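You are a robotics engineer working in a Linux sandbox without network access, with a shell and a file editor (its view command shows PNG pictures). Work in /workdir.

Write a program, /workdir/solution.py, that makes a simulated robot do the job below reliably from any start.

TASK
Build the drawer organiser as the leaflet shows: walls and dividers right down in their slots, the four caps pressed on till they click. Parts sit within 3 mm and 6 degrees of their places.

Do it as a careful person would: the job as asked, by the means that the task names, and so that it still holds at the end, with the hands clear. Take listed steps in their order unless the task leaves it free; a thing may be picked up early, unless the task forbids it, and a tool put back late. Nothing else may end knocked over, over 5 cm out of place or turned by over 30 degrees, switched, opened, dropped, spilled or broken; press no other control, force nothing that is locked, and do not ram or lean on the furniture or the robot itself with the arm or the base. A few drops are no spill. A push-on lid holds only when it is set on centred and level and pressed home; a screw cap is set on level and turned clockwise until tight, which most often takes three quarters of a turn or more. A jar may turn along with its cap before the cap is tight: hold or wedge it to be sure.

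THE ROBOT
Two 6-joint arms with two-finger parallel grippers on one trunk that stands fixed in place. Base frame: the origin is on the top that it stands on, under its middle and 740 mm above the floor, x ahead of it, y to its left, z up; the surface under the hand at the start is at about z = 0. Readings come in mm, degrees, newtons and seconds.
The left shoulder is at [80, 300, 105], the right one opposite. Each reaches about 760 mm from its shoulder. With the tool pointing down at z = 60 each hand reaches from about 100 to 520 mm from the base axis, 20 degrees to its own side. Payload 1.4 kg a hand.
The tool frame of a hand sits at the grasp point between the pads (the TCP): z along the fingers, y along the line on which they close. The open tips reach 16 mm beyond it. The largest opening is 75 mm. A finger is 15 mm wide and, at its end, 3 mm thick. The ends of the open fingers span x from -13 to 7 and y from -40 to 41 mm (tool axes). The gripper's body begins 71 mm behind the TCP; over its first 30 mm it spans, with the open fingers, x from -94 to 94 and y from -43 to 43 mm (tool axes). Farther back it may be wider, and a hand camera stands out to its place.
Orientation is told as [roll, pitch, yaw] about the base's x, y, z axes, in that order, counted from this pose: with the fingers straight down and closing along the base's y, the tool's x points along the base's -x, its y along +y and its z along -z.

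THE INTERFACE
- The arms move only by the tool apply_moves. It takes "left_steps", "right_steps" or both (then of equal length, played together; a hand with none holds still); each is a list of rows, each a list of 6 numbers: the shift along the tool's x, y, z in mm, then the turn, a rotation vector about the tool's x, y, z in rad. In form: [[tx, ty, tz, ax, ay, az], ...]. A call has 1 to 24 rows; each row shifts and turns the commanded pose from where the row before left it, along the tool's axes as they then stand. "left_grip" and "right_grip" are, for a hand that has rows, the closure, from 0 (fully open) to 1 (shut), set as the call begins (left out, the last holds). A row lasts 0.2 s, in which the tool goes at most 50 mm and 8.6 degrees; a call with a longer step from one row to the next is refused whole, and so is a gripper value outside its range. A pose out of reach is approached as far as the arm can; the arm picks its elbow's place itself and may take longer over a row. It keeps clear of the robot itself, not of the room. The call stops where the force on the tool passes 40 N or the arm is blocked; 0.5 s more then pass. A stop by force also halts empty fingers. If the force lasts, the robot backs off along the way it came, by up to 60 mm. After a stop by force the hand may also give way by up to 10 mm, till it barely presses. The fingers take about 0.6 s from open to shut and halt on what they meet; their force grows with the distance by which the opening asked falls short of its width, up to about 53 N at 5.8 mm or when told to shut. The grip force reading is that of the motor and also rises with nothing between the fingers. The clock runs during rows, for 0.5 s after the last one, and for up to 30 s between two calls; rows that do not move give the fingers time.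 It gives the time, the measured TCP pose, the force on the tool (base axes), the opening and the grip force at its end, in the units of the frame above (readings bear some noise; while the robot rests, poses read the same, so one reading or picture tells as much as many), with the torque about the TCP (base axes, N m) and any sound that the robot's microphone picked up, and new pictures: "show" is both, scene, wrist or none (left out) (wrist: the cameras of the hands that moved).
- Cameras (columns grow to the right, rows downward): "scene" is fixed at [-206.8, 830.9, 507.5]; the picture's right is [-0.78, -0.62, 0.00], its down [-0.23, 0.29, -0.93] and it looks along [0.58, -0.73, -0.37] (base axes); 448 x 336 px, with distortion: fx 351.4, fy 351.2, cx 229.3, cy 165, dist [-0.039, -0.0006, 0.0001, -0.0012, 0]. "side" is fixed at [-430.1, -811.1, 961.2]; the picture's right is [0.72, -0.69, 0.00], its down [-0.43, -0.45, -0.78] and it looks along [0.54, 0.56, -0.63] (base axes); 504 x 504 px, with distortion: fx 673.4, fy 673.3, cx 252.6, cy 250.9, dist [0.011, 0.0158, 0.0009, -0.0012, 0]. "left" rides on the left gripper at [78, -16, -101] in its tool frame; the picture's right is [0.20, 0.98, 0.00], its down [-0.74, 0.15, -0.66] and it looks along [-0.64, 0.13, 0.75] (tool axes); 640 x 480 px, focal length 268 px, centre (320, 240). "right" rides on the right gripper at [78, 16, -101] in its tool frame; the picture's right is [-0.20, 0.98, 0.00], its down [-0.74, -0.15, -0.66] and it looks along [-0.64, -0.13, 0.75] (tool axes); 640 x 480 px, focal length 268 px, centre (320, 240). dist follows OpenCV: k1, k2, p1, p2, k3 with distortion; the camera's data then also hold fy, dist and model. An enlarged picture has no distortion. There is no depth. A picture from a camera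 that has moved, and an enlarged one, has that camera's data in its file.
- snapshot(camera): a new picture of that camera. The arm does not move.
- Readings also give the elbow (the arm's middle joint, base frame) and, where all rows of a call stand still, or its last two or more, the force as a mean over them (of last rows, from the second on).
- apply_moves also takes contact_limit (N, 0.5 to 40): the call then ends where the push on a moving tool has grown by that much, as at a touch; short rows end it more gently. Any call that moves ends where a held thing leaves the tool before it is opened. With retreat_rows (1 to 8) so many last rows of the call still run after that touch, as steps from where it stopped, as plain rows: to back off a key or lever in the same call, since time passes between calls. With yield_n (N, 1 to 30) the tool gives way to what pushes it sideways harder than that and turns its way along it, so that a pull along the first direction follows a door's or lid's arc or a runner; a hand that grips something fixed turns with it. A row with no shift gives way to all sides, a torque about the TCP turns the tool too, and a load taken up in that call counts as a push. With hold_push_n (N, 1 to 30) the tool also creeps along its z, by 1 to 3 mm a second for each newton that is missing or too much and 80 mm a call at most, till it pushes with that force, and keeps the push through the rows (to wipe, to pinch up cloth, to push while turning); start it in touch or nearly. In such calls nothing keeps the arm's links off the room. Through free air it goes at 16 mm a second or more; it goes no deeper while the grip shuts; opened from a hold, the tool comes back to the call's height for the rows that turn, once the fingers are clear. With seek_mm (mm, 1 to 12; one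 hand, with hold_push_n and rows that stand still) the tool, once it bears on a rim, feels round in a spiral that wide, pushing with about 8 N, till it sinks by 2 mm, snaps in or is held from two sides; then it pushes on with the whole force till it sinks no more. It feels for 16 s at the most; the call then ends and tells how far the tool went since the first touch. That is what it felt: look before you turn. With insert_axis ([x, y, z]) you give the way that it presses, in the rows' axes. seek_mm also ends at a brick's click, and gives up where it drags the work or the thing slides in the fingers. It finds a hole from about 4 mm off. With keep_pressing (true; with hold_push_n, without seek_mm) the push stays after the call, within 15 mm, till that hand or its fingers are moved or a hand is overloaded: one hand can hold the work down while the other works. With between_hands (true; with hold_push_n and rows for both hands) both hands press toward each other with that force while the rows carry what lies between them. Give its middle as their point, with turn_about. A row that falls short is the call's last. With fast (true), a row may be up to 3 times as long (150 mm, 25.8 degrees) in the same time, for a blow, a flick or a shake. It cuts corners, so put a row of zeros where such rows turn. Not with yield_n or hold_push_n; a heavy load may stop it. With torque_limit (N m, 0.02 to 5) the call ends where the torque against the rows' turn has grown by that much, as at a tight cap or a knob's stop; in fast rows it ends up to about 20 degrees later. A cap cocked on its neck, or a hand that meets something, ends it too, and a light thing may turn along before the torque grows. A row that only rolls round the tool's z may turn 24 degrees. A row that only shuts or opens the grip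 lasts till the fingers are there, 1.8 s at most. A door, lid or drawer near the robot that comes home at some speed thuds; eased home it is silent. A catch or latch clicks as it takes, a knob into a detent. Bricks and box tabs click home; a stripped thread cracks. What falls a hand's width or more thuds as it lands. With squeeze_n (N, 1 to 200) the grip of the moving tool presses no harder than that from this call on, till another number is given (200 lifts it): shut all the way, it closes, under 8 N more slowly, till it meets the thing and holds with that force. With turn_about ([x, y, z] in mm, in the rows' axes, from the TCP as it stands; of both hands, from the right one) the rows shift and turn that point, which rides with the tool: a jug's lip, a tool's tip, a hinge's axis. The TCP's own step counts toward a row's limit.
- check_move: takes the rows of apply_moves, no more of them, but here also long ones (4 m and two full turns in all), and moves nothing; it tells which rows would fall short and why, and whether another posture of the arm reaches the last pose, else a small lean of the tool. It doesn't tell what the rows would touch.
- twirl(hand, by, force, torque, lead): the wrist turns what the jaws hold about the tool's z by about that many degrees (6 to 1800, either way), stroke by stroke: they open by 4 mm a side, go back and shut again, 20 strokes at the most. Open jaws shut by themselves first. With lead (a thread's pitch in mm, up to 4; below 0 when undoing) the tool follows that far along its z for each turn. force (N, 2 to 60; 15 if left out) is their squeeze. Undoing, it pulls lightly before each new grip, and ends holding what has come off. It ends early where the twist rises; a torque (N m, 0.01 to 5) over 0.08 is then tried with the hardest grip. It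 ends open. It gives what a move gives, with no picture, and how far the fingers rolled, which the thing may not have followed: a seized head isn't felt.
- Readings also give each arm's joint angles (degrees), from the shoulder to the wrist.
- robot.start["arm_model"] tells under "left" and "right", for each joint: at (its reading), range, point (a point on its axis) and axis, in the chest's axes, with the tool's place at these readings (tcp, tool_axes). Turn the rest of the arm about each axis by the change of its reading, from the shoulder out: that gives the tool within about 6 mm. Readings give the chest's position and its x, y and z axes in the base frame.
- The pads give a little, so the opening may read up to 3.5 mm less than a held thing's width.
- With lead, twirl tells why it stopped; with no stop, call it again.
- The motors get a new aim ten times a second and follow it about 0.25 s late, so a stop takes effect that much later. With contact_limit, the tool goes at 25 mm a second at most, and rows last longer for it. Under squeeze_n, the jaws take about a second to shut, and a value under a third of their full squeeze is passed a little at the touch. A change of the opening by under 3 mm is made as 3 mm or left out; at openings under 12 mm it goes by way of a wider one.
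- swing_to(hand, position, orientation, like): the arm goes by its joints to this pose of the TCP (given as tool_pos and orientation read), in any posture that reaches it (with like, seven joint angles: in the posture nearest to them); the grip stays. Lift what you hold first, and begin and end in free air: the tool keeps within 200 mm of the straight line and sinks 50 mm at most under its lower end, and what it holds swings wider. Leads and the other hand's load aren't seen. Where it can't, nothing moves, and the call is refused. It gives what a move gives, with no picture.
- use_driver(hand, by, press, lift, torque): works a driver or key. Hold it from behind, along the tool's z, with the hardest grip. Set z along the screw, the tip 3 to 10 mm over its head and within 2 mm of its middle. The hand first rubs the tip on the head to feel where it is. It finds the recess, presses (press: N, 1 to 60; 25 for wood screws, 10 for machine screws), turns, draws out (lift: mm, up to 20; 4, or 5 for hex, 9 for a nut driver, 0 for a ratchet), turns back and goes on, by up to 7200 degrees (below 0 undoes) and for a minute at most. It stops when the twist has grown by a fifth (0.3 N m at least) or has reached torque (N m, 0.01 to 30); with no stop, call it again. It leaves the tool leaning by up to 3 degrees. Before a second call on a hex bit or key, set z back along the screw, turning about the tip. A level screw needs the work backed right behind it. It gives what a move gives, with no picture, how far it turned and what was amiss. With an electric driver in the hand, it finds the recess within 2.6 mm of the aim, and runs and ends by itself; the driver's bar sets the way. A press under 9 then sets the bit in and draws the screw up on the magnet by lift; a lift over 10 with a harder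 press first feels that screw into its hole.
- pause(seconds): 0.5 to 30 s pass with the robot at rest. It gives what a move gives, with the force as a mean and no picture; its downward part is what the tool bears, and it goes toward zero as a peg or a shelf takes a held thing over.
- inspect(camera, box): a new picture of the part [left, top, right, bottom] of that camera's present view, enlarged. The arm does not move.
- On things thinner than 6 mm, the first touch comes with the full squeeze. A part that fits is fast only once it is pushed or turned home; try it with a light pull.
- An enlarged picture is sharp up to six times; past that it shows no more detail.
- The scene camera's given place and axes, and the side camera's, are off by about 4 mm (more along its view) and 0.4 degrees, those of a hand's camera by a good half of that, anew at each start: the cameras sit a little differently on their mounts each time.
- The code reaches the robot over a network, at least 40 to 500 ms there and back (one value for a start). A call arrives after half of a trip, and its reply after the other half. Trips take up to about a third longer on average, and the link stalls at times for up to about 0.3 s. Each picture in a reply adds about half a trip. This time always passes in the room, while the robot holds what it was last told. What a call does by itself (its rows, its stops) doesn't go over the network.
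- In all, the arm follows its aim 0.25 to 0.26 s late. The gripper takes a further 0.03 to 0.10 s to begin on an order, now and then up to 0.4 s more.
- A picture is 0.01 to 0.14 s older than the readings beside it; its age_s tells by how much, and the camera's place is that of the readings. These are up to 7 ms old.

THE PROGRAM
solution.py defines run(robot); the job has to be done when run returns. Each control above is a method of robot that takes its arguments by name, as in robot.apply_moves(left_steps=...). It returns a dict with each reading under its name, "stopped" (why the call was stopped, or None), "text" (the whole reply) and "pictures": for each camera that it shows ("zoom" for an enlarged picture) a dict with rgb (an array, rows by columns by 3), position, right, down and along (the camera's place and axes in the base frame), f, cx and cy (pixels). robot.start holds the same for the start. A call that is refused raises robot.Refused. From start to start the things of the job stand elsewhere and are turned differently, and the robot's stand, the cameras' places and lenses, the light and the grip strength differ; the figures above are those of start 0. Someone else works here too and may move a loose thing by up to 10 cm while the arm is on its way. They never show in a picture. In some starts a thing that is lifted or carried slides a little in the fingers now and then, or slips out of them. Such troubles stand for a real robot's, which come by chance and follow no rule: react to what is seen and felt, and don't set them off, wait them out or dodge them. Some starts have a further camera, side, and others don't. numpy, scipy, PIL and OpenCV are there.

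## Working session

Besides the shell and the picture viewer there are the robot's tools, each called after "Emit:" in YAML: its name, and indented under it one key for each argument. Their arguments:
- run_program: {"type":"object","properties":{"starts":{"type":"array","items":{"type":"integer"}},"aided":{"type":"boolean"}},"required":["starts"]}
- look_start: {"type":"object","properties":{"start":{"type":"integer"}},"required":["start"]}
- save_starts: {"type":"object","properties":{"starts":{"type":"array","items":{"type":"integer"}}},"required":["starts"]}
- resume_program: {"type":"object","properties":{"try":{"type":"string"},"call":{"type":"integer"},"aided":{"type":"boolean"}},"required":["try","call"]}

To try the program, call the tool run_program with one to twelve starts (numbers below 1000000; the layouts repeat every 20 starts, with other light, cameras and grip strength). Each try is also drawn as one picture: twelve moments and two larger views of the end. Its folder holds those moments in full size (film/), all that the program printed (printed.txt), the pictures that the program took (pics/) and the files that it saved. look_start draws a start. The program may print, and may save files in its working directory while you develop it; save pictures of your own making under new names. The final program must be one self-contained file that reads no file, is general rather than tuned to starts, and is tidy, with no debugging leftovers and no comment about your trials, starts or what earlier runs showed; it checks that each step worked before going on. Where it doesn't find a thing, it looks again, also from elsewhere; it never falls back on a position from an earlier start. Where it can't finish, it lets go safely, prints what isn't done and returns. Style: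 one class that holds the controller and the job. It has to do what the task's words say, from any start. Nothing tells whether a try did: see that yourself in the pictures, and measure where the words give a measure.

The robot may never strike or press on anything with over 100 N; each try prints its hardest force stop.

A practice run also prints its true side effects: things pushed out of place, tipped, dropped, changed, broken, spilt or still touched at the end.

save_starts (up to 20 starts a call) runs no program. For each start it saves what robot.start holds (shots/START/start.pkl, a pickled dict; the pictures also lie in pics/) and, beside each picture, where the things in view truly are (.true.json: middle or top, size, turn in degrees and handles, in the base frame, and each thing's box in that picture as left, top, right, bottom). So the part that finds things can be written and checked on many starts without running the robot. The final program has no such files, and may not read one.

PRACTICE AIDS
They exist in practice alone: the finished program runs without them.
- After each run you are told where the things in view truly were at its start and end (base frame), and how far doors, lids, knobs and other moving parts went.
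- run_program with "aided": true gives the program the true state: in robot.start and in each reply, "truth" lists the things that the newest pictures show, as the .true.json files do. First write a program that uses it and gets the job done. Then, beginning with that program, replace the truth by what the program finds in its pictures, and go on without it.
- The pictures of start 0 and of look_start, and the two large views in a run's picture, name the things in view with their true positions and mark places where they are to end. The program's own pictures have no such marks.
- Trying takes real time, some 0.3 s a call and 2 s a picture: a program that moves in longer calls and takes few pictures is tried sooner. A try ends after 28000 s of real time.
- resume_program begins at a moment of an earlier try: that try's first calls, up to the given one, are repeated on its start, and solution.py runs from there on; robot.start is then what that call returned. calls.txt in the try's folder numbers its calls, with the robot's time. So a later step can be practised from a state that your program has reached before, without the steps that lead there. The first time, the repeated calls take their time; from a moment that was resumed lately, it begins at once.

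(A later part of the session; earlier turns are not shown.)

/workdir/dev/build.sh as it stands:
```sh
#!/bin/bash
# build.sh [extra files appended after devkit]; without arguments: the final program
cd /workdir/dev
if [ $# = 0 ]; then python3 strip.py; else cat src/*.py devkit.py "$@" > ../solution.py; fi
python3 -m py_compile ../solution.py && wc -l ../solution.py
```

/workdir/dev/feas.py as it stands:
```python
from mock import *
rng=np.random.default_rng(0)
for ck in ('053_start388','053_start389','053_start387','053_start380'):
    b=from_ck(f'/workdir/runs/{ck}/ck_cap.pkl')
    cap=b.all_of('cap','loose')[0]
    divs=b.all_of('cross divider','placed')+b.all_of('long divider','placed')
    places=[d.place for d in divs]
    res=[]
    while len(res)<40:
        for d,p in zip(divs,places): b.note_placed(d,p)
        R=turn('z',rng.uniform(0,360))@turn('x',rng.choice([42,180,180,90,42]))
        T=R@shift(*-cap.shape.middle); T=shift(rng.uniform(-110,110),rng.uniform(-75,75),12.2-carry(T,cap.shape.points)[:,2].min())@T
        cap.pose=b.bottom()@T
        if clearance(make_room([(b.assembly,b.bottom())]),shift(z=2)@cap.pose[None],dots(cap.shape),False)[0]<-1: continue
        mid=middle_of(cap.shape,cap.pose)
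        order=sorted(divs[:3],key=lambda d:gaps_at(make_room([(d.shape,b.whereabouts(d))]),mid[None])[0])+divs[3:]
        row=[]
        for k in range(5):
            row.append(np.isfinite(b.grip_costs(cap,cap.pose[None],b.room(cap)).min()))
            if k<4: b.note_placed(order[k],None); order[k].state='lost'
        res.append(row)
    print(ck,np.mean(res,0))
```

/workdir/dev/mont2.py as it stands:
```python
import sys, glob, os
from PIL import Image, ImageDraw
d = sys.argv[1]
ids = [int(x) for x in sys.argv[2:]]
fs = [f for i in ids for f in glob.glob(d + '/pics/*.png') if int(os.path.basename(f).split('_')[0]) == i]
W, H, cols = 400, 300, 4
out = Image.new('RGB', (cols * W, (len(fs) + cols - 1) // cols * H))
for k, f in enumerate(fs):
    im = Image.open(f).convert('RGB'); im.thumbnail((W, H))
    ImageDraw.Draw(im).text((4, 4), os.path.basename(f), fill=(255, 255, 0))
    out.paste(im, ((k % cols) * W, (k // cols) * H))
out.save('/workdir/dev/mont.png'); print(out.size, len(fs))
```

```bash
cd /workdir/dev; ls ../runs/053_start388/ck_*; sed -i 's/ck_cap.pkl/ck_capcap.pkl/' feas.py; python3 feas.py; sed -n 1,33p mock.py | cut -c1-220
```

```text
../runs/053_start388/ck_capcap.pkl
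../runs/053_start388/ck_crosider.pkl
../runs/053_start388/ck_end.pkl
../runs/053_start388/ck_longider.pkl
../runs/053_start388/ck_longwall.pkl
../runs/053_start388/ck_postpost.pkl
053_start388 [0.03 0.2  0.3  0.3  0.65]
053_start389 [0.   0.23 0.33 0.33 0.68]
053_start387 [0.   0.15 0.17 0.2  0.75]
053_start380 [0.05 0.28 0.45 0.45 0.72]
# kinematic mock: runs the job logic from a checkpoint with perfect motion and no vision
from dbg import *
import sys, __main__
def say(*a):
    if a[0] in ('PLAN','FAILED','direction','LOST','NUDGE','ASIDE','LAY DOWN','NO ROUTE') or VERB: print(*[np.round(x,1).ravel() if isinstance(x,np.ndarray) else '%.2f'%x if isinstance(x,float) else x for x in a],'cpu %.
import dbg
VERB=False
dbg.say=say; dbg.clock=lambda:''; dbg.failed=lambda b,d:d or say('FAILED'); dbg.shot=lambda *a:0; dbg.checkpoint=lambda *a:0; dbg.deg=lambda x:np.r_[x[:3],x[3:]/RAD]
class Mock(Builder):
    def send(s,hand,commands=(),still=0,opening=None,**o):
        arm=s.arms[hand]; s.robot.n+=1
        for c in commands: arm.command=c
        j=solve_joints(hand,arm.command)
        if not np.isfinite(j).all(): arm.command=links(hand,arm.joints)[-1]; return False
        s.note_joints(hand,j); s.reply={'stopped':None,'text':'snap',hand+'_force':[0,0,0]}
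        if opening is not None: arm.opening=opening if opening>0 else getattr(s,'wanted',0)
        return True
    def grip(s,hand,part,grasp):
        w=widths(part.kind,grasp); s.wanted=w-.9
        try: return Builder.grip(s,hand,part,grasp)
        finally: s.wanted=0
    def view(s,*a): return None
    def allowed(s,*a): return True
    def sight(s,hand,part): part.pose=s.whereabouts(part); return True
    def check_hold(s,*a): return True
    def follow_bottom(s,*a): return True
    def examine(s,part,T,quick=False): return Record(pose=part.pose,sure=True)
    def view_assembly(s,p=None): return [1]
    def follow_racks(s,v): pass
    def check_seat(s,*a): return Record(quality=1,count=99,heights=np.zeros(2))
    def press(s,hand,stages,point,**o):
        s.snaps+=stages[0][1]>10
        return Builder.press(s,hand,stages,point,**o)
```

```bash
cd /workdir/dev && ./build.sh && python3 lint.py; awk 'length>110' ../solution.py | wc -l; cp ../solution.py final_054.py; diff final_052.py final_054.py; df -h /workdir | tail -1
```

```text
2468 ../solution.py
unused globals {'run', '_', 'make_grasps'}
unused attrs {None, '__init__'}
unknown self attrs set()
0
2291a2292,2296
>     def search(self, kind):
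>         """Looks for the lost parts of this kind all over the table, and closely where one last was."""
>         below = middle_of(SHAPES[kind], self.all_of(kind, "lost")[0].pose) * [1, 1, 0] + [0, 0, 30]
>         self.find_lost(kind, self.look_round(5) + self.look_at(below, 130, count=4))
> 
2300,2301c2305
<             below = middle_of(SHAPES[kind], lost[0].pose) * [1, 1, 0] + [0, 0, 30]
<             self.find_lost(kind, self.look_round(5) + self.look_at(below, 130, count=4))
---
>             self.search(kind)
2437a2442,2445
>                 # A lost part that is needed only later may lie in the way now.
>                 for kind in PLACES:
>                     if kind not in self.next_step() and self.all_of(kind, "lost"):
>                         self.search(kind)
/dev/vda        252G   21G   62G  25% /
```

Emit:
run_program:
  starts: [390,391,392,393,394,395,396,397,398,399]

```text
start 390: the program ran to its end; ended at 4207 s after 2623 calls; force stops 0; side effects: none; picture: runs/054_start390/film.png
truly, at the start (base frame, mm): organiser bottom middle [334.0, -109.0, 6.0], turned -169.0 degrees; corner post middle [369.0, 274.0, 21.0], turned -28.0 degrees; corner post middle [430.0, 31.0, 19.0], turned -79.0 degrees; corner post middle [405.0, 174.0, 41.0], turned -90.0 degrees; corner post middle [382.0, 81.0, 41.0], turned 82.0 degrees; long organiser wall middle [248.0, 205.0, 37.0], turned -90.0 degrees; short organiser wall middle [325.0, -311.0, 37.0], turned 0.0 degrees; long organiser wall middle [294.0, 205.0, 37.0], turned -90.0 degrees; short organiser wall middle [325.0, -359.0, 37.0], turned 0.0 degrees; long divider middle [338.0, 205.0, 37.0], turned -90.0 degrees; cross divider middle [325.0, -407.0, 37.0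], turned 0.0 degrees; cross divider middle [326.0, -455.0, 37.0], turned 0.0 degrees; cross divider middle [326.0, -503.0, 37.0], turned 0.0 degrees; post cap middle [524.0, 273.0, 9.0], turned -179.0 degrees; post cap middle [382.0, 235.0, 17.0], turned -31.0 degrees; post cap middle [470.0, 174.0, 19.0], turned -90.0 degrees
truly, at the end (base frame, mm): organiser bottom middle [331.0, -84.0, 6.0], turned -174.0 degrees; corner post middle [199.0, -10.0, 35.0], turned -84.0 degrees; corner post middle [444.0, 17.0, 35.0], turned -174.0 degrees; corner post middle [463.0, -158.0, 35.0], turned 96.0 degrees; corner post middle [218.0, -185.0, 35.0], turned 6.0 degrees; long organiser wall middle [322.0, 4.0, 40.0], turned -174.0 degrees; short organiser wall middle [453.0, -70.0, 40.0], turned -84.0 degrees; long organiser wall middle [340.0, -171.0, 40.0], turned -174.0 degrees; short organiser wall middle [209.0, -98.0, 40.0], turned 96.0 degrees; long divider middle [331.0, -84.0, 40.0], turned -174.0 degrees; cross divider middle [401.0, -76.0, 40.0], turned -84.0 degrees; cross divider middle [347.0, -82.0, 40.0], turned 96.0 degrees; cross divider middle [286.0, -88.0, 40.0], turned 96.0 degrees; post cap middle [218.0, -185.0, 68.0], turned 6.0 degrees; post cap middle [463.0, -158.0, 68.0], turned 6.0 degrees; post cap middle [444.0, 17.0, 68.0], turned -84.0 degrees
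The organiser is built.

start 391: the program ran to its end; ended at 1799 s after 1090 calls; force stops 0; side effects: none; picture: runs/054_start391/film.png
truly, at the start (base frame, mm): organiser bottom middle [322.0, -5.0, 6.0], turned 83.0 degrees; corner post middle [405.0, 398.0, 41.0], turned -90.0 degrees; corner post middle [443.0, 154.0, 32.0], turned -71.0 degrees; corner post middle [369.0, 247.0, 25.0], turned -25.0 degrees; corner post middle [371.0, 191.0, 21.0], turned -22.0 degrees; long organiser wall middle [248.0, 305.0, 37.0], turned -90.0 degrees; short organiser wall middle [349.0, -213.0, 37.0], turned -5.0 degrees; long organiser wall middle [294.0, 305.0, 37.0], turned -90.0 degrees; short organiser wall middle [345.0, -261.0, 37.0], turned -5.0 degrees; long divider middle [338.0, 305.0, 37.0], turned -90.0 degrees; cross divider middle [341.0, -309.0, 37.0], turned -5.0 degrees; cross divider middle [337.0, -357.0, 37.0], turned -5.0 degrees; cross divider middle [333.0, -405.0, 37.0], turned -5.0 degrees; post cap middle [470.0, 398.0, 19.0], turned -90.0 degrees; post cap middle [470.0, 336.0, 19.0], turned -90.0 degrees; post cap middle [497.0, 259.0, 18.0], turned 69.0 degrees
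truly, at the end (base frame, mm): organiser bottom middle [322.0, -5.0, 6.0], turned 83.0 degrees; corner post middle [394.0, -138.0, 35.0], turned 84.0 degrees; corner post middle [425.0, 106.0, 35.0], turned 173.0 degrees; corner post middle [250.0, 128.0, 35.0], turned -97.0 degrees; corner post middle [219.0, -116.0, 35.0], turned -7.0 degrees; long organiser wall middle [409.0, -16.0, 40.0], turned 83.0 degrees; short organiser wall middle [306.0, -127.0, 40.0], turned -7.0 degrees; long organiser wall middle [234.0, 6.0, 40.0], turned 83.0 degrees; short organiser wall middle [337.0, 117.0, 40.0], turned -7.0 degrees; long divider middle [321.0, -5.0, 40.0], turned 83.0 degrees; cross divider middle [319.0, -21.0, 40.0], turned -7.0 degrees; cross divider middle [327.0, 40.0, 40.0], turned -7.0 degrees; cross divider middle [313.0, -74.0, 40.0], turned -7.0 degrees; post cap middle [219.0, -116.0, 68.0], turned 173.0 degrees; post cap middle [250.0, 128.0, 68.0], turned -8.0 degrees; post cap middle [425.0, 106.0, 68.0], turned 83.0 degrees
The organiser is built.

start 392: the program ran to its end; ended at 1874 s after 1028 calls; force stops 0; side effects: none; picture: runs/054_start392/film.png
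truly, at the start (base frame, mm): organiser bottom middle [281.0, -25.0, 6.0], turned -173.0 degrees; corner post middle [315.0, 336.0, 41.0], turned -30.0 degrees; corner post middle [379.0, 334.0, 33.0], turned -86.0 degrees; corner post middle [349.0, 274.0, 41.0], turned -87.0 degrees; corner post middle [352.0, 212.0, 41.0], turned -87.0 degrees; long organiser wall middle [191.0, 297.0, 37.0], turned -87.0 degrees; short organiser wall middle [265.0, -203.0, 37.0], turned 1.0 degrees; long organiser wall middle [237.0, 300.0, 37.0], turned -87.0 degrees; short organiser wall middle [266.0, -251.0, 37.0], turned 1.0 degrees; long divider middle [283.0, 302.0, 37.0], turned -87.0 degrees; cross divider middle [267.0, -299.0, 37.0], turned 1.0 degrees; cross divider middle [268.0, -347.0, 37.0], turned 1.0 degrees; cross divider middle [268.0, -395.0, 37.0], turned 1.0 degrees; post cap middle [435.0, 393.0, 18.0], turned 96.0 degrees; post cap middle [411.0, 339.0, 19.0], turned -89.0 degrees; post cap middle [414.0, 278.0, 19.0], turned -87.0 degrees
truly, at the end (base frame, mm): organiser bottom middle [281.0, -25.0, 6.0], turned -173.0 degrees; corner post middle [148.0, 48.0, 35.0], turned -83.0 degrees; corner post middle [169.0, -127.0, 35.0], turned 7.0 degrees; corner post middle [414.0, -98.0, 35.0], turned 97.0 degrees; corner post middle [392.0, 77.0, 35.0], turned -173.0 degrees; long organiser wall middle [270.0, 63.0, 40.0], turned 7.0 degrees; short organiser wall middle [403.0, -11.0, 40.0], turned 97.0 degrees; long organiser wall middle [291.0, -113.0, 40.0], turned 7.0 degrees; short organiser wall middle [159.0, -40.0, 40.0], turned 97.0 degrees; long divider middle [280.0, -26.0, 40.0], turned 7.0 degrees; cross divider middle [326.0, -20.0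, 40.0], turned 97.0 degrees; cross divider middle [265.0, -27.0, 40.0], turned 97.0 degrees; cross divider middle [211.0, -34.0, 40.0], turned 97.0 degrees; post cap middle [414.0, -98.0, 68.0], turned 7.0 degrees; post cap middle [169.0, -127.0, 68.0], turned -83.0 degrees; post cap middle [148.0, 48.0, 68.0], turned -83.0 degrees
The organiser is built.

start 393: the program ran to its end; ended at 1698 s after 1018 calls; force stops 0; side effects: none; picture: runs/054_start393/film.png
truly, at the start (base frame, mm): organiser bottom middle [400.0, 18.0, 6.0], turned 10.0 degrees; corner post middle [361.0, 406.0, 41.0], turned -95.0 degrees; corner post middle [355.0, 344.0, 41.0], turned -95.0 degrees; corner post middle [350.0, 282.0, 41.0], turned -95.0 degrees; corner post middle [368.0, 231.0, 41.0], turned -120.0 degrees; long organiser wall middle [196.0, 327.0, 37.0], turned -95.0 degrees; short organiser wall middle [293.0, -213.0, 37.0], turned 0.0 degrees; long organiser wall middle [242.0, 323.0, 37.0], turned -95.0 degrees; short organiser wall middle [294.0, -261.0, 37.0], turned 0.0 degrees; long divider middle [288.0, 319.0, 37.0], turned -95.0 degrees; cross divider middle [294.0, -309.0, 37.0], turned 0.0 degrees; cross divider middle [294.0, -357.0, 37.0], turned 0.0 degrees; cross divider middle [294.0, -405.0, 37.0], turned 0.0 degrees; post cap middle [401.0, 404.0, 18.0], turned 66.0 degrees; post cap middle [420.0, 338.0, 19.0], turned -95.0 degrees; post cap middle [414.0, 277.0, 19.0], turned -95.0 degrees
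truly, at the end (base frame, mm): organiser bottom middle [400.0, 19.0, 6.0], turned 10.0 degrees; corner post middle [293.0, -89.0, 35.0], turned 10.0 degrees; corner post middle [263.0, 84.0, 35.0], turned -80.0 degrees; corner post middle [505.0, 126.0, 35.0], turned -170.0 degrees; corner post middle [536.0, -47.0, 35.0], turned 100.0 degrees; long organiser wall middle [384.0, 106.0, 40.0], turned -170.0 degrees; short organiser wall middle [521.0, 40.0, 40.0], turned -80.0 degrees; long organiser wall middle [414.0, -68.0, 40.0], turned -170.0 degrees; short organiser wall middle [278.0, -2.0, 40.0], turned 100.0 degrees; long divider middle [400.0, 19.0, 40.0], turned -170.0 degrees; cross divider middle [415.0, 21.0, 40.0], turned -80.0 degrees; cross divider middle [354.0, 11.0, 40.0], turned 100.0 degrees; cross divider middle [469.0, 30.0, 40.0], turned 100.0 degrees; post cap middle [293.0, -89.0, 68.0], turned 9.0 degrees; post cap middle [263.0, 84.0, 68.0], turned -170.0 degrees; post cap middle [505.0, 126.0, 68.0], turned -80.0 degrees
The organiser is built.

start 394: the program ran to its end; ended at 2384 s after 1238 calls; force stops 0; side effects: none; picture: runs/054_start394/film.png
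truly, at the start (base frame, mm): organiser bottom middle [427.0, -179.0, 6.0], turned 0.0 degrees; corner post middle [405.0, 248.0, 41.0], turned -90.0 degrees; corner post middle [571.0, 19.0, 32.0], turned 106.0 degrees; corner post middle [405.0, 124.0, 41.0], turned -90.0 degrees; corner post middle [369.0, 48.0, 37.0], turned -1.0 degrees; long organiser wall middle [248.0, 155.0, 37.0], turned -90.0 degrees; short organiser wall middle [262.0, -355.0, 37.0], turned 11.0 degrees; long organiser wall middle [294.0, 155.0, 37.0], turned -90.0 degrees; short organiser wall middle [271.0, -402.0, 37.0], turned 11.0 degrees; long divider middle [338.0, 155.0, 37.0], turned -90.0 degrees; cross divider middle [281.0, -449.0, 37.0], turned 11.0 degrees; cross divider middle [290.0, -496.0, 37.0], turned 11.0 degrees; cross divider middle [299.0, -543.0, 37.0], turned 11.0 degrees; post cap middle [470.0, 248.0, 19.0], turned -90.0 degrees; post cap middle [470.0, 186.0, 19.0], turned -90.0 degrees; post cap middle [470.0, 124.0, 19.0], turned -90.0 degrees
truly, at the end (base frame, mm): organiser bottom middle [404.0, -175.0, 6.0], turned -1.0 degrees; corner post middle [283.0, -84.0, 35.0], turned -91.0 degrees; corner post middle [525.0, -266.0, 35.0], turned 89.0 degrees; corner post middle [529.0, -90.0, 35.0], turned 179.0 degrees; corner post middle [280.0, -260.0, 35.0], turned -1.0 degrees; long organiser wall middle [405.0, -87.0, 40.0], turned 179.0 degrees; short organiser wall middle [281.0, -173.0, 40.0], turned 89.0 degrees; long organiser wall middle [403.0, -263.0, 40.0], turned 179.0 degrees; short organiser wall middle [527.0, -178.0, 40.0], turned 89.0 degrees; long divider middle [404.0, -176.0, 40.0], turned 179.0 degrees; cross divider middle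 [474.0, -177.0, 40.0], turned 89.0 degrees; cross divider middle [420.0, -176.0, 40.0], turned 89.0 degrees; cross divider middle [358.0, -174.0, 40.0], turned 89.0 degrees; post cap middle [525.0, -266.0, 68.0], turned 179.0 degrees; post cap middle [283.0, -84.0, 68.0], turned -91.0 degrees; post cap middle [280.0, -260.0, 68.0], turned 179.0 degrees
The organiser is built.

start 395: the program ran to its end; ended at 1497 s after 971 calls; force stops 0; side effects: none; picture: runs/054_start395/film.png
truly, at the start (base frame, mm): organiser bottom middle [326.0, -23.0, 6.0], turned 174.0 degrees; corner post middle [405.0, 348.0, 41.0], turned -90.0 degrees; corner post middle [405.0, 286.0, 41.0], turned -90.0 degrees; corner post middle [381.0, 208.0, 41.0], turned 127.0 degrees; corner post middle [442.0, 137.0, 41.0], turned -105.0 degrees; long organiser wall middle [248.0, 255.0, 37.0], turned -90.0 degrees; short organiser wall middle [356.0, -255.0, 37.0], turned 1.0 degrees; long organiser wall middle [294.0, 255.0, 37.0], turned -90.0 degrees; short organiser wall middle [357.0, -303.0, 37.0], turned 1.0 degrees; long divider middle [340.0, 255.0, 37.0], turned -90.0 degrees; cross divider middle [359.0, -351.0, 37.0], turned 1.0 degrees; cross divider middle [360.0, -399.0, 37.0], turned 1.0 degrees; cross divider middle [361.0, -447.0, 37.0], turned 1.0 degrees; post cap middle [470.0, 348.0, 19.0], turned -90.0 degrees; post cap middle [470.0, 286.0, 19.0], turned -90.0 degrees; post cap middle [493.0, 193.0, 17.0], turned -90.0 degrees
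truly, at the end (base frame, mm): organiser bottom middle [326.0, -23.0, 6.0], turned 174.0 degrees; corner post middle [213.0, 77.0, 35.0], turned -96.0 degrees; corner post middle [195.0, -98.0, 35.0], turned -6.0 degrees; corner post middle [440.0, -124.0, 35.0], turned 84.0 degrees; corner post middle [458.0, 51.0, 35.0], turned 174.0 degrees; long organiser wall middle [318.0, -111.0, 40.0], turned -6.0 degrees; short organiser wall middle [449.0, -36.0, 40.0], turned 84.0 degrees; long organiser wall middle [336.0, 64.0, 40.0], turned -6.0 degrees; short organiser wall middle [204.0, -11.0, 40.0], turned 84.0 degrees; long divider middle [327.0, -24.0, 40.0], turned -6.0 degrees; cross divider middle [372.0, -29.0, 40.0], turned 84.0 degrees; cross divider middle [311.0, -22.0, 40.0], turned 84.0 degrees; cross divider middle [257.0, -16.0, 40.0], turned 84.0 degrees; post cap middle [458.0, 51.0, 68.0], turned -96.0 degrees; post cap middle [440.0, -124.0, 68.0], turned 84.0 degrees; post cap middle [213.0, 77.0, 68.0], turned 174.0 degrees
The organiser is built.

start 396: the program ran to its end; ended at 1620 s after 1022 calls; force stops 0; side effects: none; picture: runs/054_start396/film.png
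truly, at the start (base frame, mm): organiser bottom middle [339.0, -3.0, 6.0], turned -84.0 degrees; corner post middle [429.0, 404.0, 41.0], turned 19.0 degrees; corner post middle [405.0, 336.0, 41.0], turned -90.0 degrees; corner post middle [448.0, 140.0, 12.0], turned 46.0 degrees; corner post middle [369.0, 241.0, 21.0], turned 16.0 degrees; long organiser wall middle [248.0, 305.0, 37.0], turned -90.0 degrees; short organiser wall middle [265.0, -206.0, 37.0], turned 7.0 degrees; long organiser wall middle [294.0, 305.0, 37.0], turned -90.0 degrees; short organiser wall middle [270.0, -254.0, 37.0], turned 7.0 degrees; long divider middle [338.0, 305.0, 37.0], turned -90.0 degrees; cross divider middle [276.0, -301.0, 37.0], turned 7.0 degrees; cross divider middle [281.0, -349.0, 37.0], turned 7.0 degrees; cross divider middle [287.0, -397.0, 37.0], turned 7.0 degrees; post cap middle [500.0, 398.0, 18.0], turned -64.0 degrees; post cap middle [503.0, 343.0, 18.0], turned -54.0 degrees; post cap middle [495.0, 203.0, 18.0], turned -116.0 degrees
truly, at the end (base frame, mm): organiser bottom middle [339.0, -4.0, 6.0], turned -84.0 degrees; corner post middle [415.0, 127.0, 35.0], turned -174.0 degrees; corner post middle [439.0, -117.0, 35.0], turned 96.0 degrees; corner post middle [240.0, 110.0, 35.0], turned -84.0 degrees; corner post middle [264.0, -134.0, 35.0], turned 6.0 degrees; long organiser wall middle [427.0, 5.0, 40.0], turned 96.0 degrees; short organiser wall middle [327.0, 119.0, 40.0], turned 6.0 degrees; long organiser wall middle [252.0, -12.0, 40.0], turned 96.0 degrees; short organiser wall middle [352.0, -126.0, 40.0], turned 6.0 degrees; long divider middle [339.0, -4.0, 40.0], turned 96.0 degrees; cross divider middle [335.0, 42.0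, 40.0], turned 6.0 degrees; cross divider middle [341.0, -20.0, 40.0], turned 6.0 degrees; cross divider middle [346.0, -73.0, 40.0], turned 6.0 degrees; post cap middle [264.0, -134.0, 68.0], turned -174.0 degrees; post cap middle [439.0, -117.0, 68.0], turned -84.0 degrees; post cap middle [415.0, 127.0, 68.0], turned -84.0 degrees
The organiser is built.

start 397: the program ran to its end; ended at 2109 s after 1166 calls; force stops 0; side effects: none; picture: runs/054_start397/film.png
truly, at the start (base frame, mm): organiser bottom middle [437.0, 53.0, 6.0], turned 177.0 degrees; corner post middle [466.0, 458.0, 30.0], turned -91.0 degrees; corner post middle [516.0, 203.0, 32.0], turned 68.0 degrees; corner post middle [405.0, 324.0, 41.0], turned -90.0 degrees; corner post middle [371.0, 193.0, 12.0], turned -56.0 degrees; long organiser wall middle [248.0, 355.0, 37.0], turned -90.0 degrees; short organiser wall middle [329.0, -163.0, 37.0], turned 11.0 degrees; long organiser wall middle [294.0, 355.0, 37.0], turned -90.0 degrees; short organiser wall middle [338.0, -211.0, 37.0], turned 11.0 degrees; long divider middle [340.0, 355.0, 37.0], turned -90.0 degrees; cross divider middle [346.0, -258.0, 37.0], turned 11.0 degrees; cross divider middle [355.0, -305.0, 37.0], turned 11.0 degrees; cross divider middle [364.0, -352.0, 37.0], turned 11.0 degrees; post cap middle [378.0, 449.0, 18.0], turned -76.0 degrees; post cap middle [430.0, 395.0, 17.0], turned 106.0 degrees; post cap middle [470.0, 324.0, 19.0], turned -90.0 degrees
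truly, at the end (base frame, mm): organiser bottom middle [429.0, 52.0, 6.0], turned 177.0 degrees; corner post middle [311.0, 146.0, 35.0], turned -93.0 degrees; corner post middle [546.0, -43.0, 35.0], turned 87.0 degrees; corner post middle [557.0, 133.0, 35.0], turned 176.0 degrees; corner post middle [301.0, -29.0, 35.0], turned -3.0 degrees; long organiser wall middle [424.0, -36.0, 40.0], turned 177.0 degrees; short organiser wall middle [551.0, 45.0, 40.0], turned 87.0 degrees; long organiser wall middle [433.0, 140.0, 40.0], turned 177.0 degrees; short organiser wall middle [305.0, 59.0, 40.0], turned 87.0 degrees; long divider middle [429.0, 52.0, 40.0], turned 177.0 degrees; cross divider middle [499.0, 48.0, 40.0], turned 87.0 degrees; cross divider middle [445.0, 51.0, 40.0], turned 87.0 degrees; cross divider middle [383.0, 55.0, 40.0], turned 87.0 degrees; post cap middle [301.0, -29.0, 68.0], turned 177.0 degrees; post cap middle [546.0, -43.0, 68.0], turned 87.0 degrees; post cap middle [557.0, 133.0, 68.0], turned 176.0 degrees
The organiser is built.

start 398: the program ran to its end; ended at 1960 s after 1115 calls; force stops 0; side effects: none; picture: runs/054_start398/film.png
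truly, at the start (base frame, mm): organiser bottom middle [443.0, -26.0, 6.0], turned -179.0 degrees; corner post middle [443.0, 407.0, 41.0], turned -141.0 degrees; corner post middle [514.0, 143.0, 32.0], turned 84.0 degrees; corner post middle [452.0, 153.0, 12.0], turned 91.0 degrees; corner post middle [379.0, 217.0, 41.0], turned 92.0 degrees; long organiser wall middle [248.0, 305.0, 37.0], turned -90.0 degrees; short organiser wall middle [361.0, -200.0, 37.0], turned -8.0 degrees; long organiser wall middle [294.0, 305.0, 37.0], turned -90.0 degrees; short organiser wall middle [355.0, -247.0, 37.0], turned -8.0 degrees; long divider middle [340.0, 305.0, 37.0], turned -90.0 degrees; cross divider middle [348.0, -295.0, 37.0], turned -8.0 degrees; cross divider middle [342.0, -342.0, 37.0], turned -8.0 degrees; cross divider middle [335.0, -390.0, 37.0], turned -8.0 degrees; post cap middle [493.0, 408.0, 17.0], turned -2.0 degrees; post cap middle [446.0, 341.0, 17.0], turned 12.0 degrees; post cap middle [521.0, 299.0, 14.0], turned -93.0 degrees
truly, at the end (base frame, mm): organiser bottom middle [417.0, -31.0, 6.0], turned -178.0 degrees; corner post middle [292.0, 53.0, 35.0], turned -88.0 degrees; corner post middle [538.0, 60.0, 35.0], turned -178.0 degrees; corner post middle [297.0, -123.0, 35.0], turned 2.0 degrees; corner post middle [543.0, -116.0, 35.0], turned 92.0 degrees; long organiser wall middle [415.0, 57.0, 40.0], turned -178.0 degrees; short organiser wall middle [541.0, -28.0, 40.0], turned -88.0 degrees; long organiser wall middle [420.0, -120.0, 40.0], turned -178.0 degrees; short organiser wall middle [294.0, -34.0, 40.0], turned 92.0 degrees; long divider middle [417.0, -31.0, 40.0], turned -178.0 degrees; cross divider middle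 [487.0, -29.0, 40.0], turned 92.0 degrees; cross divider middle [433.0, -30.0, 40.0], turned 92.0 degrees; cross divider middle [372.0, -32.0, 40.0], turned 91.0 degrees; post cap middle [297.0, -123.0, 68.0], turned 1.0 degrees; post cap middle [543.0, -116.0, 68.0], turned -178.0 degrees; post cap middle [292.0, 53.0, 68.0], turned -88.0 degrees
The organiser is built.

start 399: the program ran to its end; ended at 3020 s after 1719 calls; force stops 0; side effects: none; picture: runs/054_start399/film.png
truly, at the start (base frame, mm): organiser bottom middle [403.0, 51.0, 6.0], turned 170.0 degrees; corner post middle [439.0, 447.0, 33.0], turned 179.0 degrees; corner post middle [593.0, 212.0, 32.0], turned -44.0 degrees; corner post middle [439.0, 241.0, 30.0], turned 51.0 degrees; corner post middle [466.0, 189.0, 12.0], turned -165.0 degrees; long organiser wall middle [248.0, 355.0, 37.0], turned -90.0 degrees; short organiser wall middle [318.0, -149.0, 37.0], turned 5.0 degrees; long organiser wall middle [294.0, 355.0, 37.0], turned -90.0 degrees; short organiser wall middle [322.0, -197.0, 37.0], turned 5.0 degrees; long divider middle [340.0, 355.0, 37.0], turned -90.0 degrees; cross divider middle [326.0, -245.0, 37.0], turned 5.0 degrees; cross divider middle [330.0, -292.0, 37.0], turned 5.0 degrees; cross divider middle [335.0, -340.0, 37.0], turned 5.0 degrees; post cap middle [471.0, 448.0, 19.0], turned -91.0 degrees; post cap middle [470.0, 386.0, 19.0], turned -90.0 degrees; post cap middle [470.0, 324.0, 19.0], turned -90.0 degrees
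truly, at the end (base frame, mm): organiser bottom middle [379.0, 59.0, 6.0], turned 166.0 degrees; corner post middle [282.0, 174.0, 35.0], turned -104.0 degrees; corner post middle [234.0, -84.0, 32.0], turned 134.0 degrees; corner post middle [520.0, 115.0, 35.0], turned 168.0 degrees; corner post middle [238.0, 2.0, 37.0], turned -14.0 degrees; long organiser wall middle [356.0, -32.0, 40.0], turned 164.0 degrees; short organiser wall middle [553.0, 18.0, 9.0], turned 89.0 degrees; long organiser wall middle [401.0, 144.0, 40.0], turned 166.0 degrees; short organiser wall middle [260.0, 88.0, 40.0], turned 76.0 degrees; long divider middle [379.0, 58.0, 40.0], turned 166.0 degrees; cross divider middle [447.0, 41.0, 40.0], turned 76.0 degrees; cross divider middle [395.0, 54.0, 40.0], turned 76.0 degrees; cross divider middle [335.0, 69.0, 40.0], turned 76.0 degrees; post cap middle [493.0, -111.0, 8.0], turned 115.0 degrees; post cap middle [470.0, 386.0, 19.0], turned -90.0 degrees; post cap middle [470.0, 324.0, 19.0], turned -90.0 degrees
Stopped: no progress after many tries
Not done: post, cap, cap, cap, cap
```

```bash
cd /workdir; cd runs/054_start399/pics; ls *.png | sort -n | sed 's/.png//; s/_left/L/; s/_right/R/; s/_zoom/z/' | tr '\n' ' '
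```

```text
000L 000R 000_scene 000_side 008L 012L 016L 020L 023L 029L 036L 042L 047L 052L 057L 065R 068R 072R 076R 079R 084R 089R 092R 098R 103R 108R 113R 122L 126L 130L 134L 137L 144R 147R 152R 155R 158R 164z 168z 171z 174z 177z 182z 185z 188z 192z 195z 198z 201z 205z 208z 211z 214z 218z 221z 227z 230z 234z 237z 241z 244z 249z 252z 256z 262z 265z 269z 272z 276z 279z 283z 286z 289z 292z 295z 300z 303z 307z 310z 313z 317z 320z 328z 343z 344z 361z 369z 372z 375z 379z 394z 395z 409z 420L 421R 422z 423z 443z 460z 461z 475z 485R 486L 487z 488z 503z 510z 513z 514z 537L 538R 539z 540z 555z 566z 570z 571z 592L 593R 594z 595z 614L 620R 625L 626z 632R 633z 641L 644L 648L 651L 654L 660R 663R 667R 670R 673R 679z 682z 685z 688z 691z 694z 697z 703z 714R 715z 747L 757L 758L 793R 794L 795L 796z 826L 833R 836R 847R 848R 873L 881L 882L 905L 912R 918L 931L 932L 950L 958R 962z 971R 972R 1006L 1007R 1008R 1009L 1041L 1047R 1050z 1057R 1058R 1078z 1086R 1087z 1112L 1118R 1125L 1126z 1133R 1134z 1141z 1151R 1152L 1153z 1154z 1178R 1179L 1180z 1181z 1204R 1220L 1226R 1233L 1240R 1241z 1247L 1248z 1254z 1258z 1262z 1267L 1270L 1274L 1277L 1280L 1286R 1289R 1293R 1296R 1299R 1302z 1305z 1308z 1312z 1315z 1318z 1322z 1325z 1329z 1332z 1339L 1342L 1346L 1349L 1352L 1358R 1361R 1365R 1368R 1371R 1374z 1378z 1381z 1386z 1389z 1392z 1396z 1399z 1415z 1416z 1429z 1442z 1457z 1472z 1473z 1488z 1500z 1501z 1515z 1527z 1528z 1542z 1553z 1554z 1569z 1582z 1583z 1597z 1609z 1610z 1627z 1637z 1638z 1652z 1722z 1723z 1737z 1750z 1751z 1765z 1779z 1780z 
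```

View /workdir/runs/054_start399/film.png

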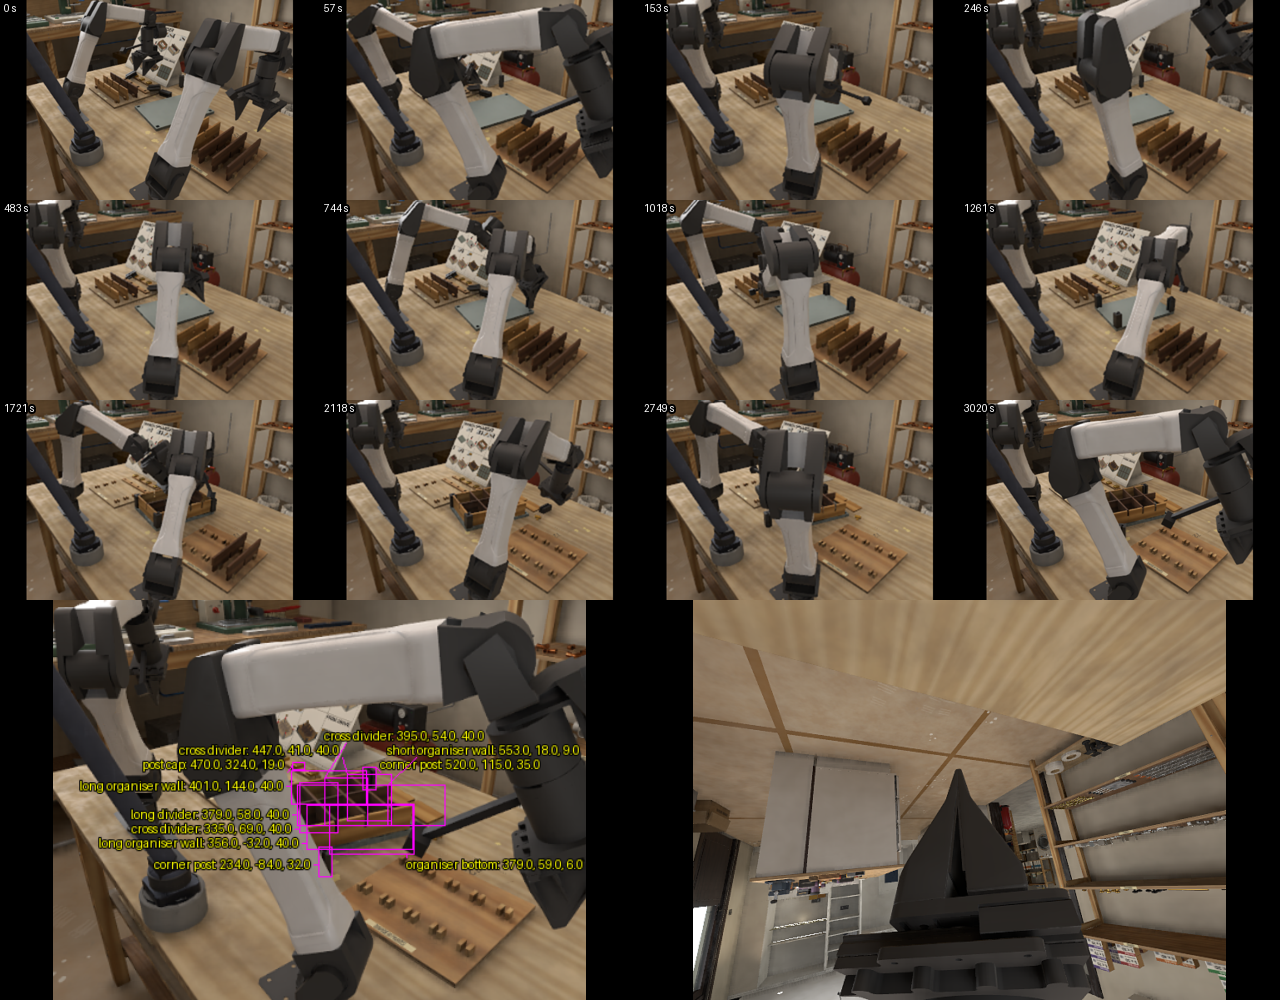

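```bash
cd /workdir/dev && python3 mont2.py ../runs/054_start399 1112 1118 1125 1141 1151 1152 1153 1154 1178 1179 1180 1181 1204 1220 1226 1233 1240 1241 1247 1248; cd ../runs/054_start399; awk '$4=="snapshot"||$4=="inspect"{print $1":"int($2)}' calls.txt | sed -n 163,190p | tr '\n' ' '; head -c 900 pics/1204_right.json
```

```text
(1600, 1500) 20
870:1593 888:1617 895:1635 899:1644 908:1659 909:1659 943:1705 944:1706 945:1706 946:1706 977:1749 983:1763 986:1770 993:1782 994:1783 1014:1811 1021:1823 1022:1824 1047:1861 1053:1872 1060:1888 1061:1888 1068:1903 1069:1903 1075:1915 1085:1935 1086:1936 1087:1936 {"position": [468.8, -156.3, 188.2], "right": [-0.9566, 0.2408, -0.1642], "down": [0.0068, 0.5818, 0.8133], "along": [0.2913, 0.7769, -0.5582], "f": 268.0, "cx": 320.0, "cy": 240.0, "age_s": 0.098}
```

View /workdir/dev/mont.png

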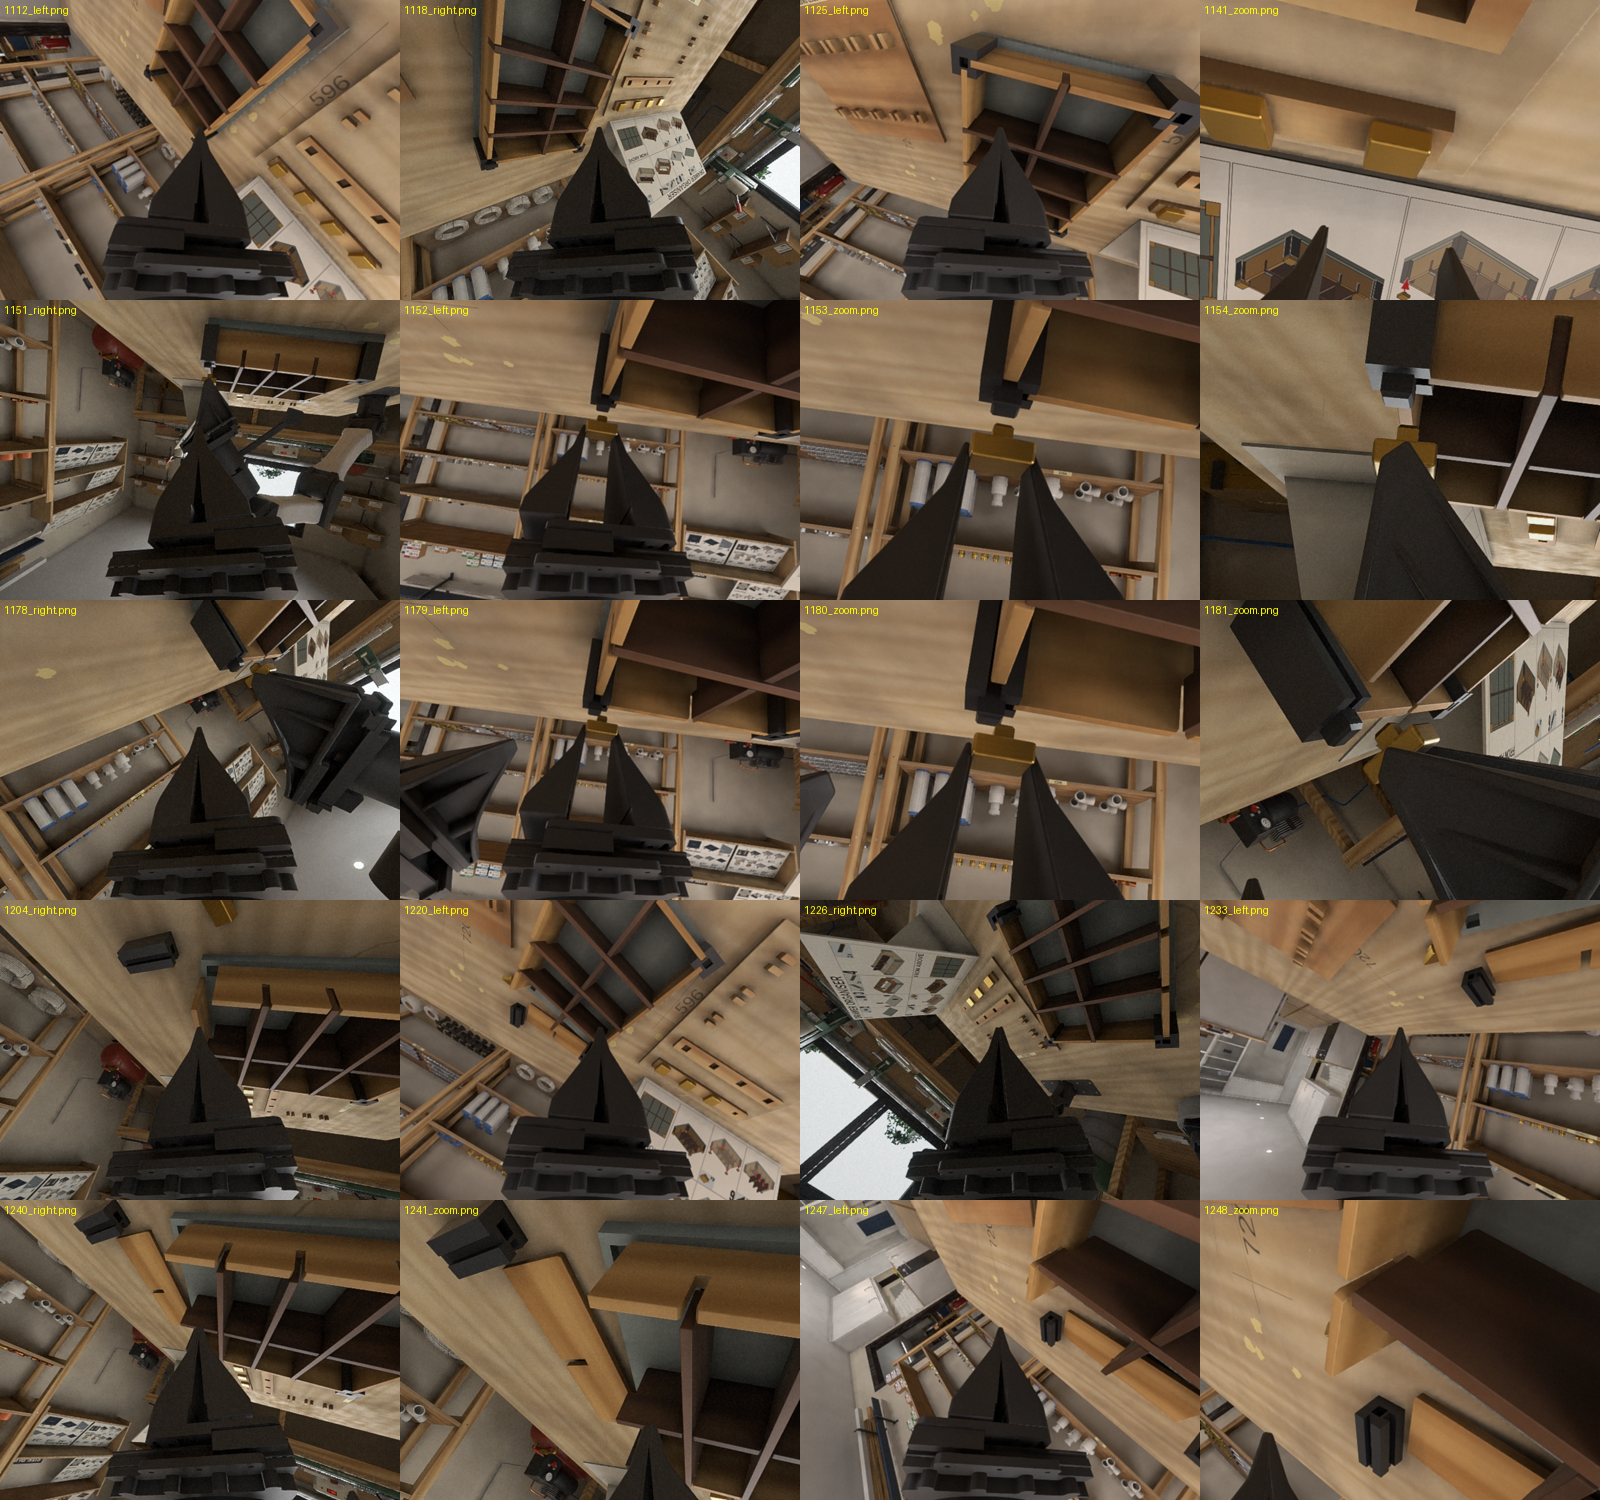

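```bash
cd /workdir/dev && python3 mont2.py ../runs/054_start399 328 343 344 361 369 372 375 379 394 395 409 422 423 443 460 461 475 487 488 503 513 514 539 540 555 570 571 594
```

```text
(1600, 2100) 28
```

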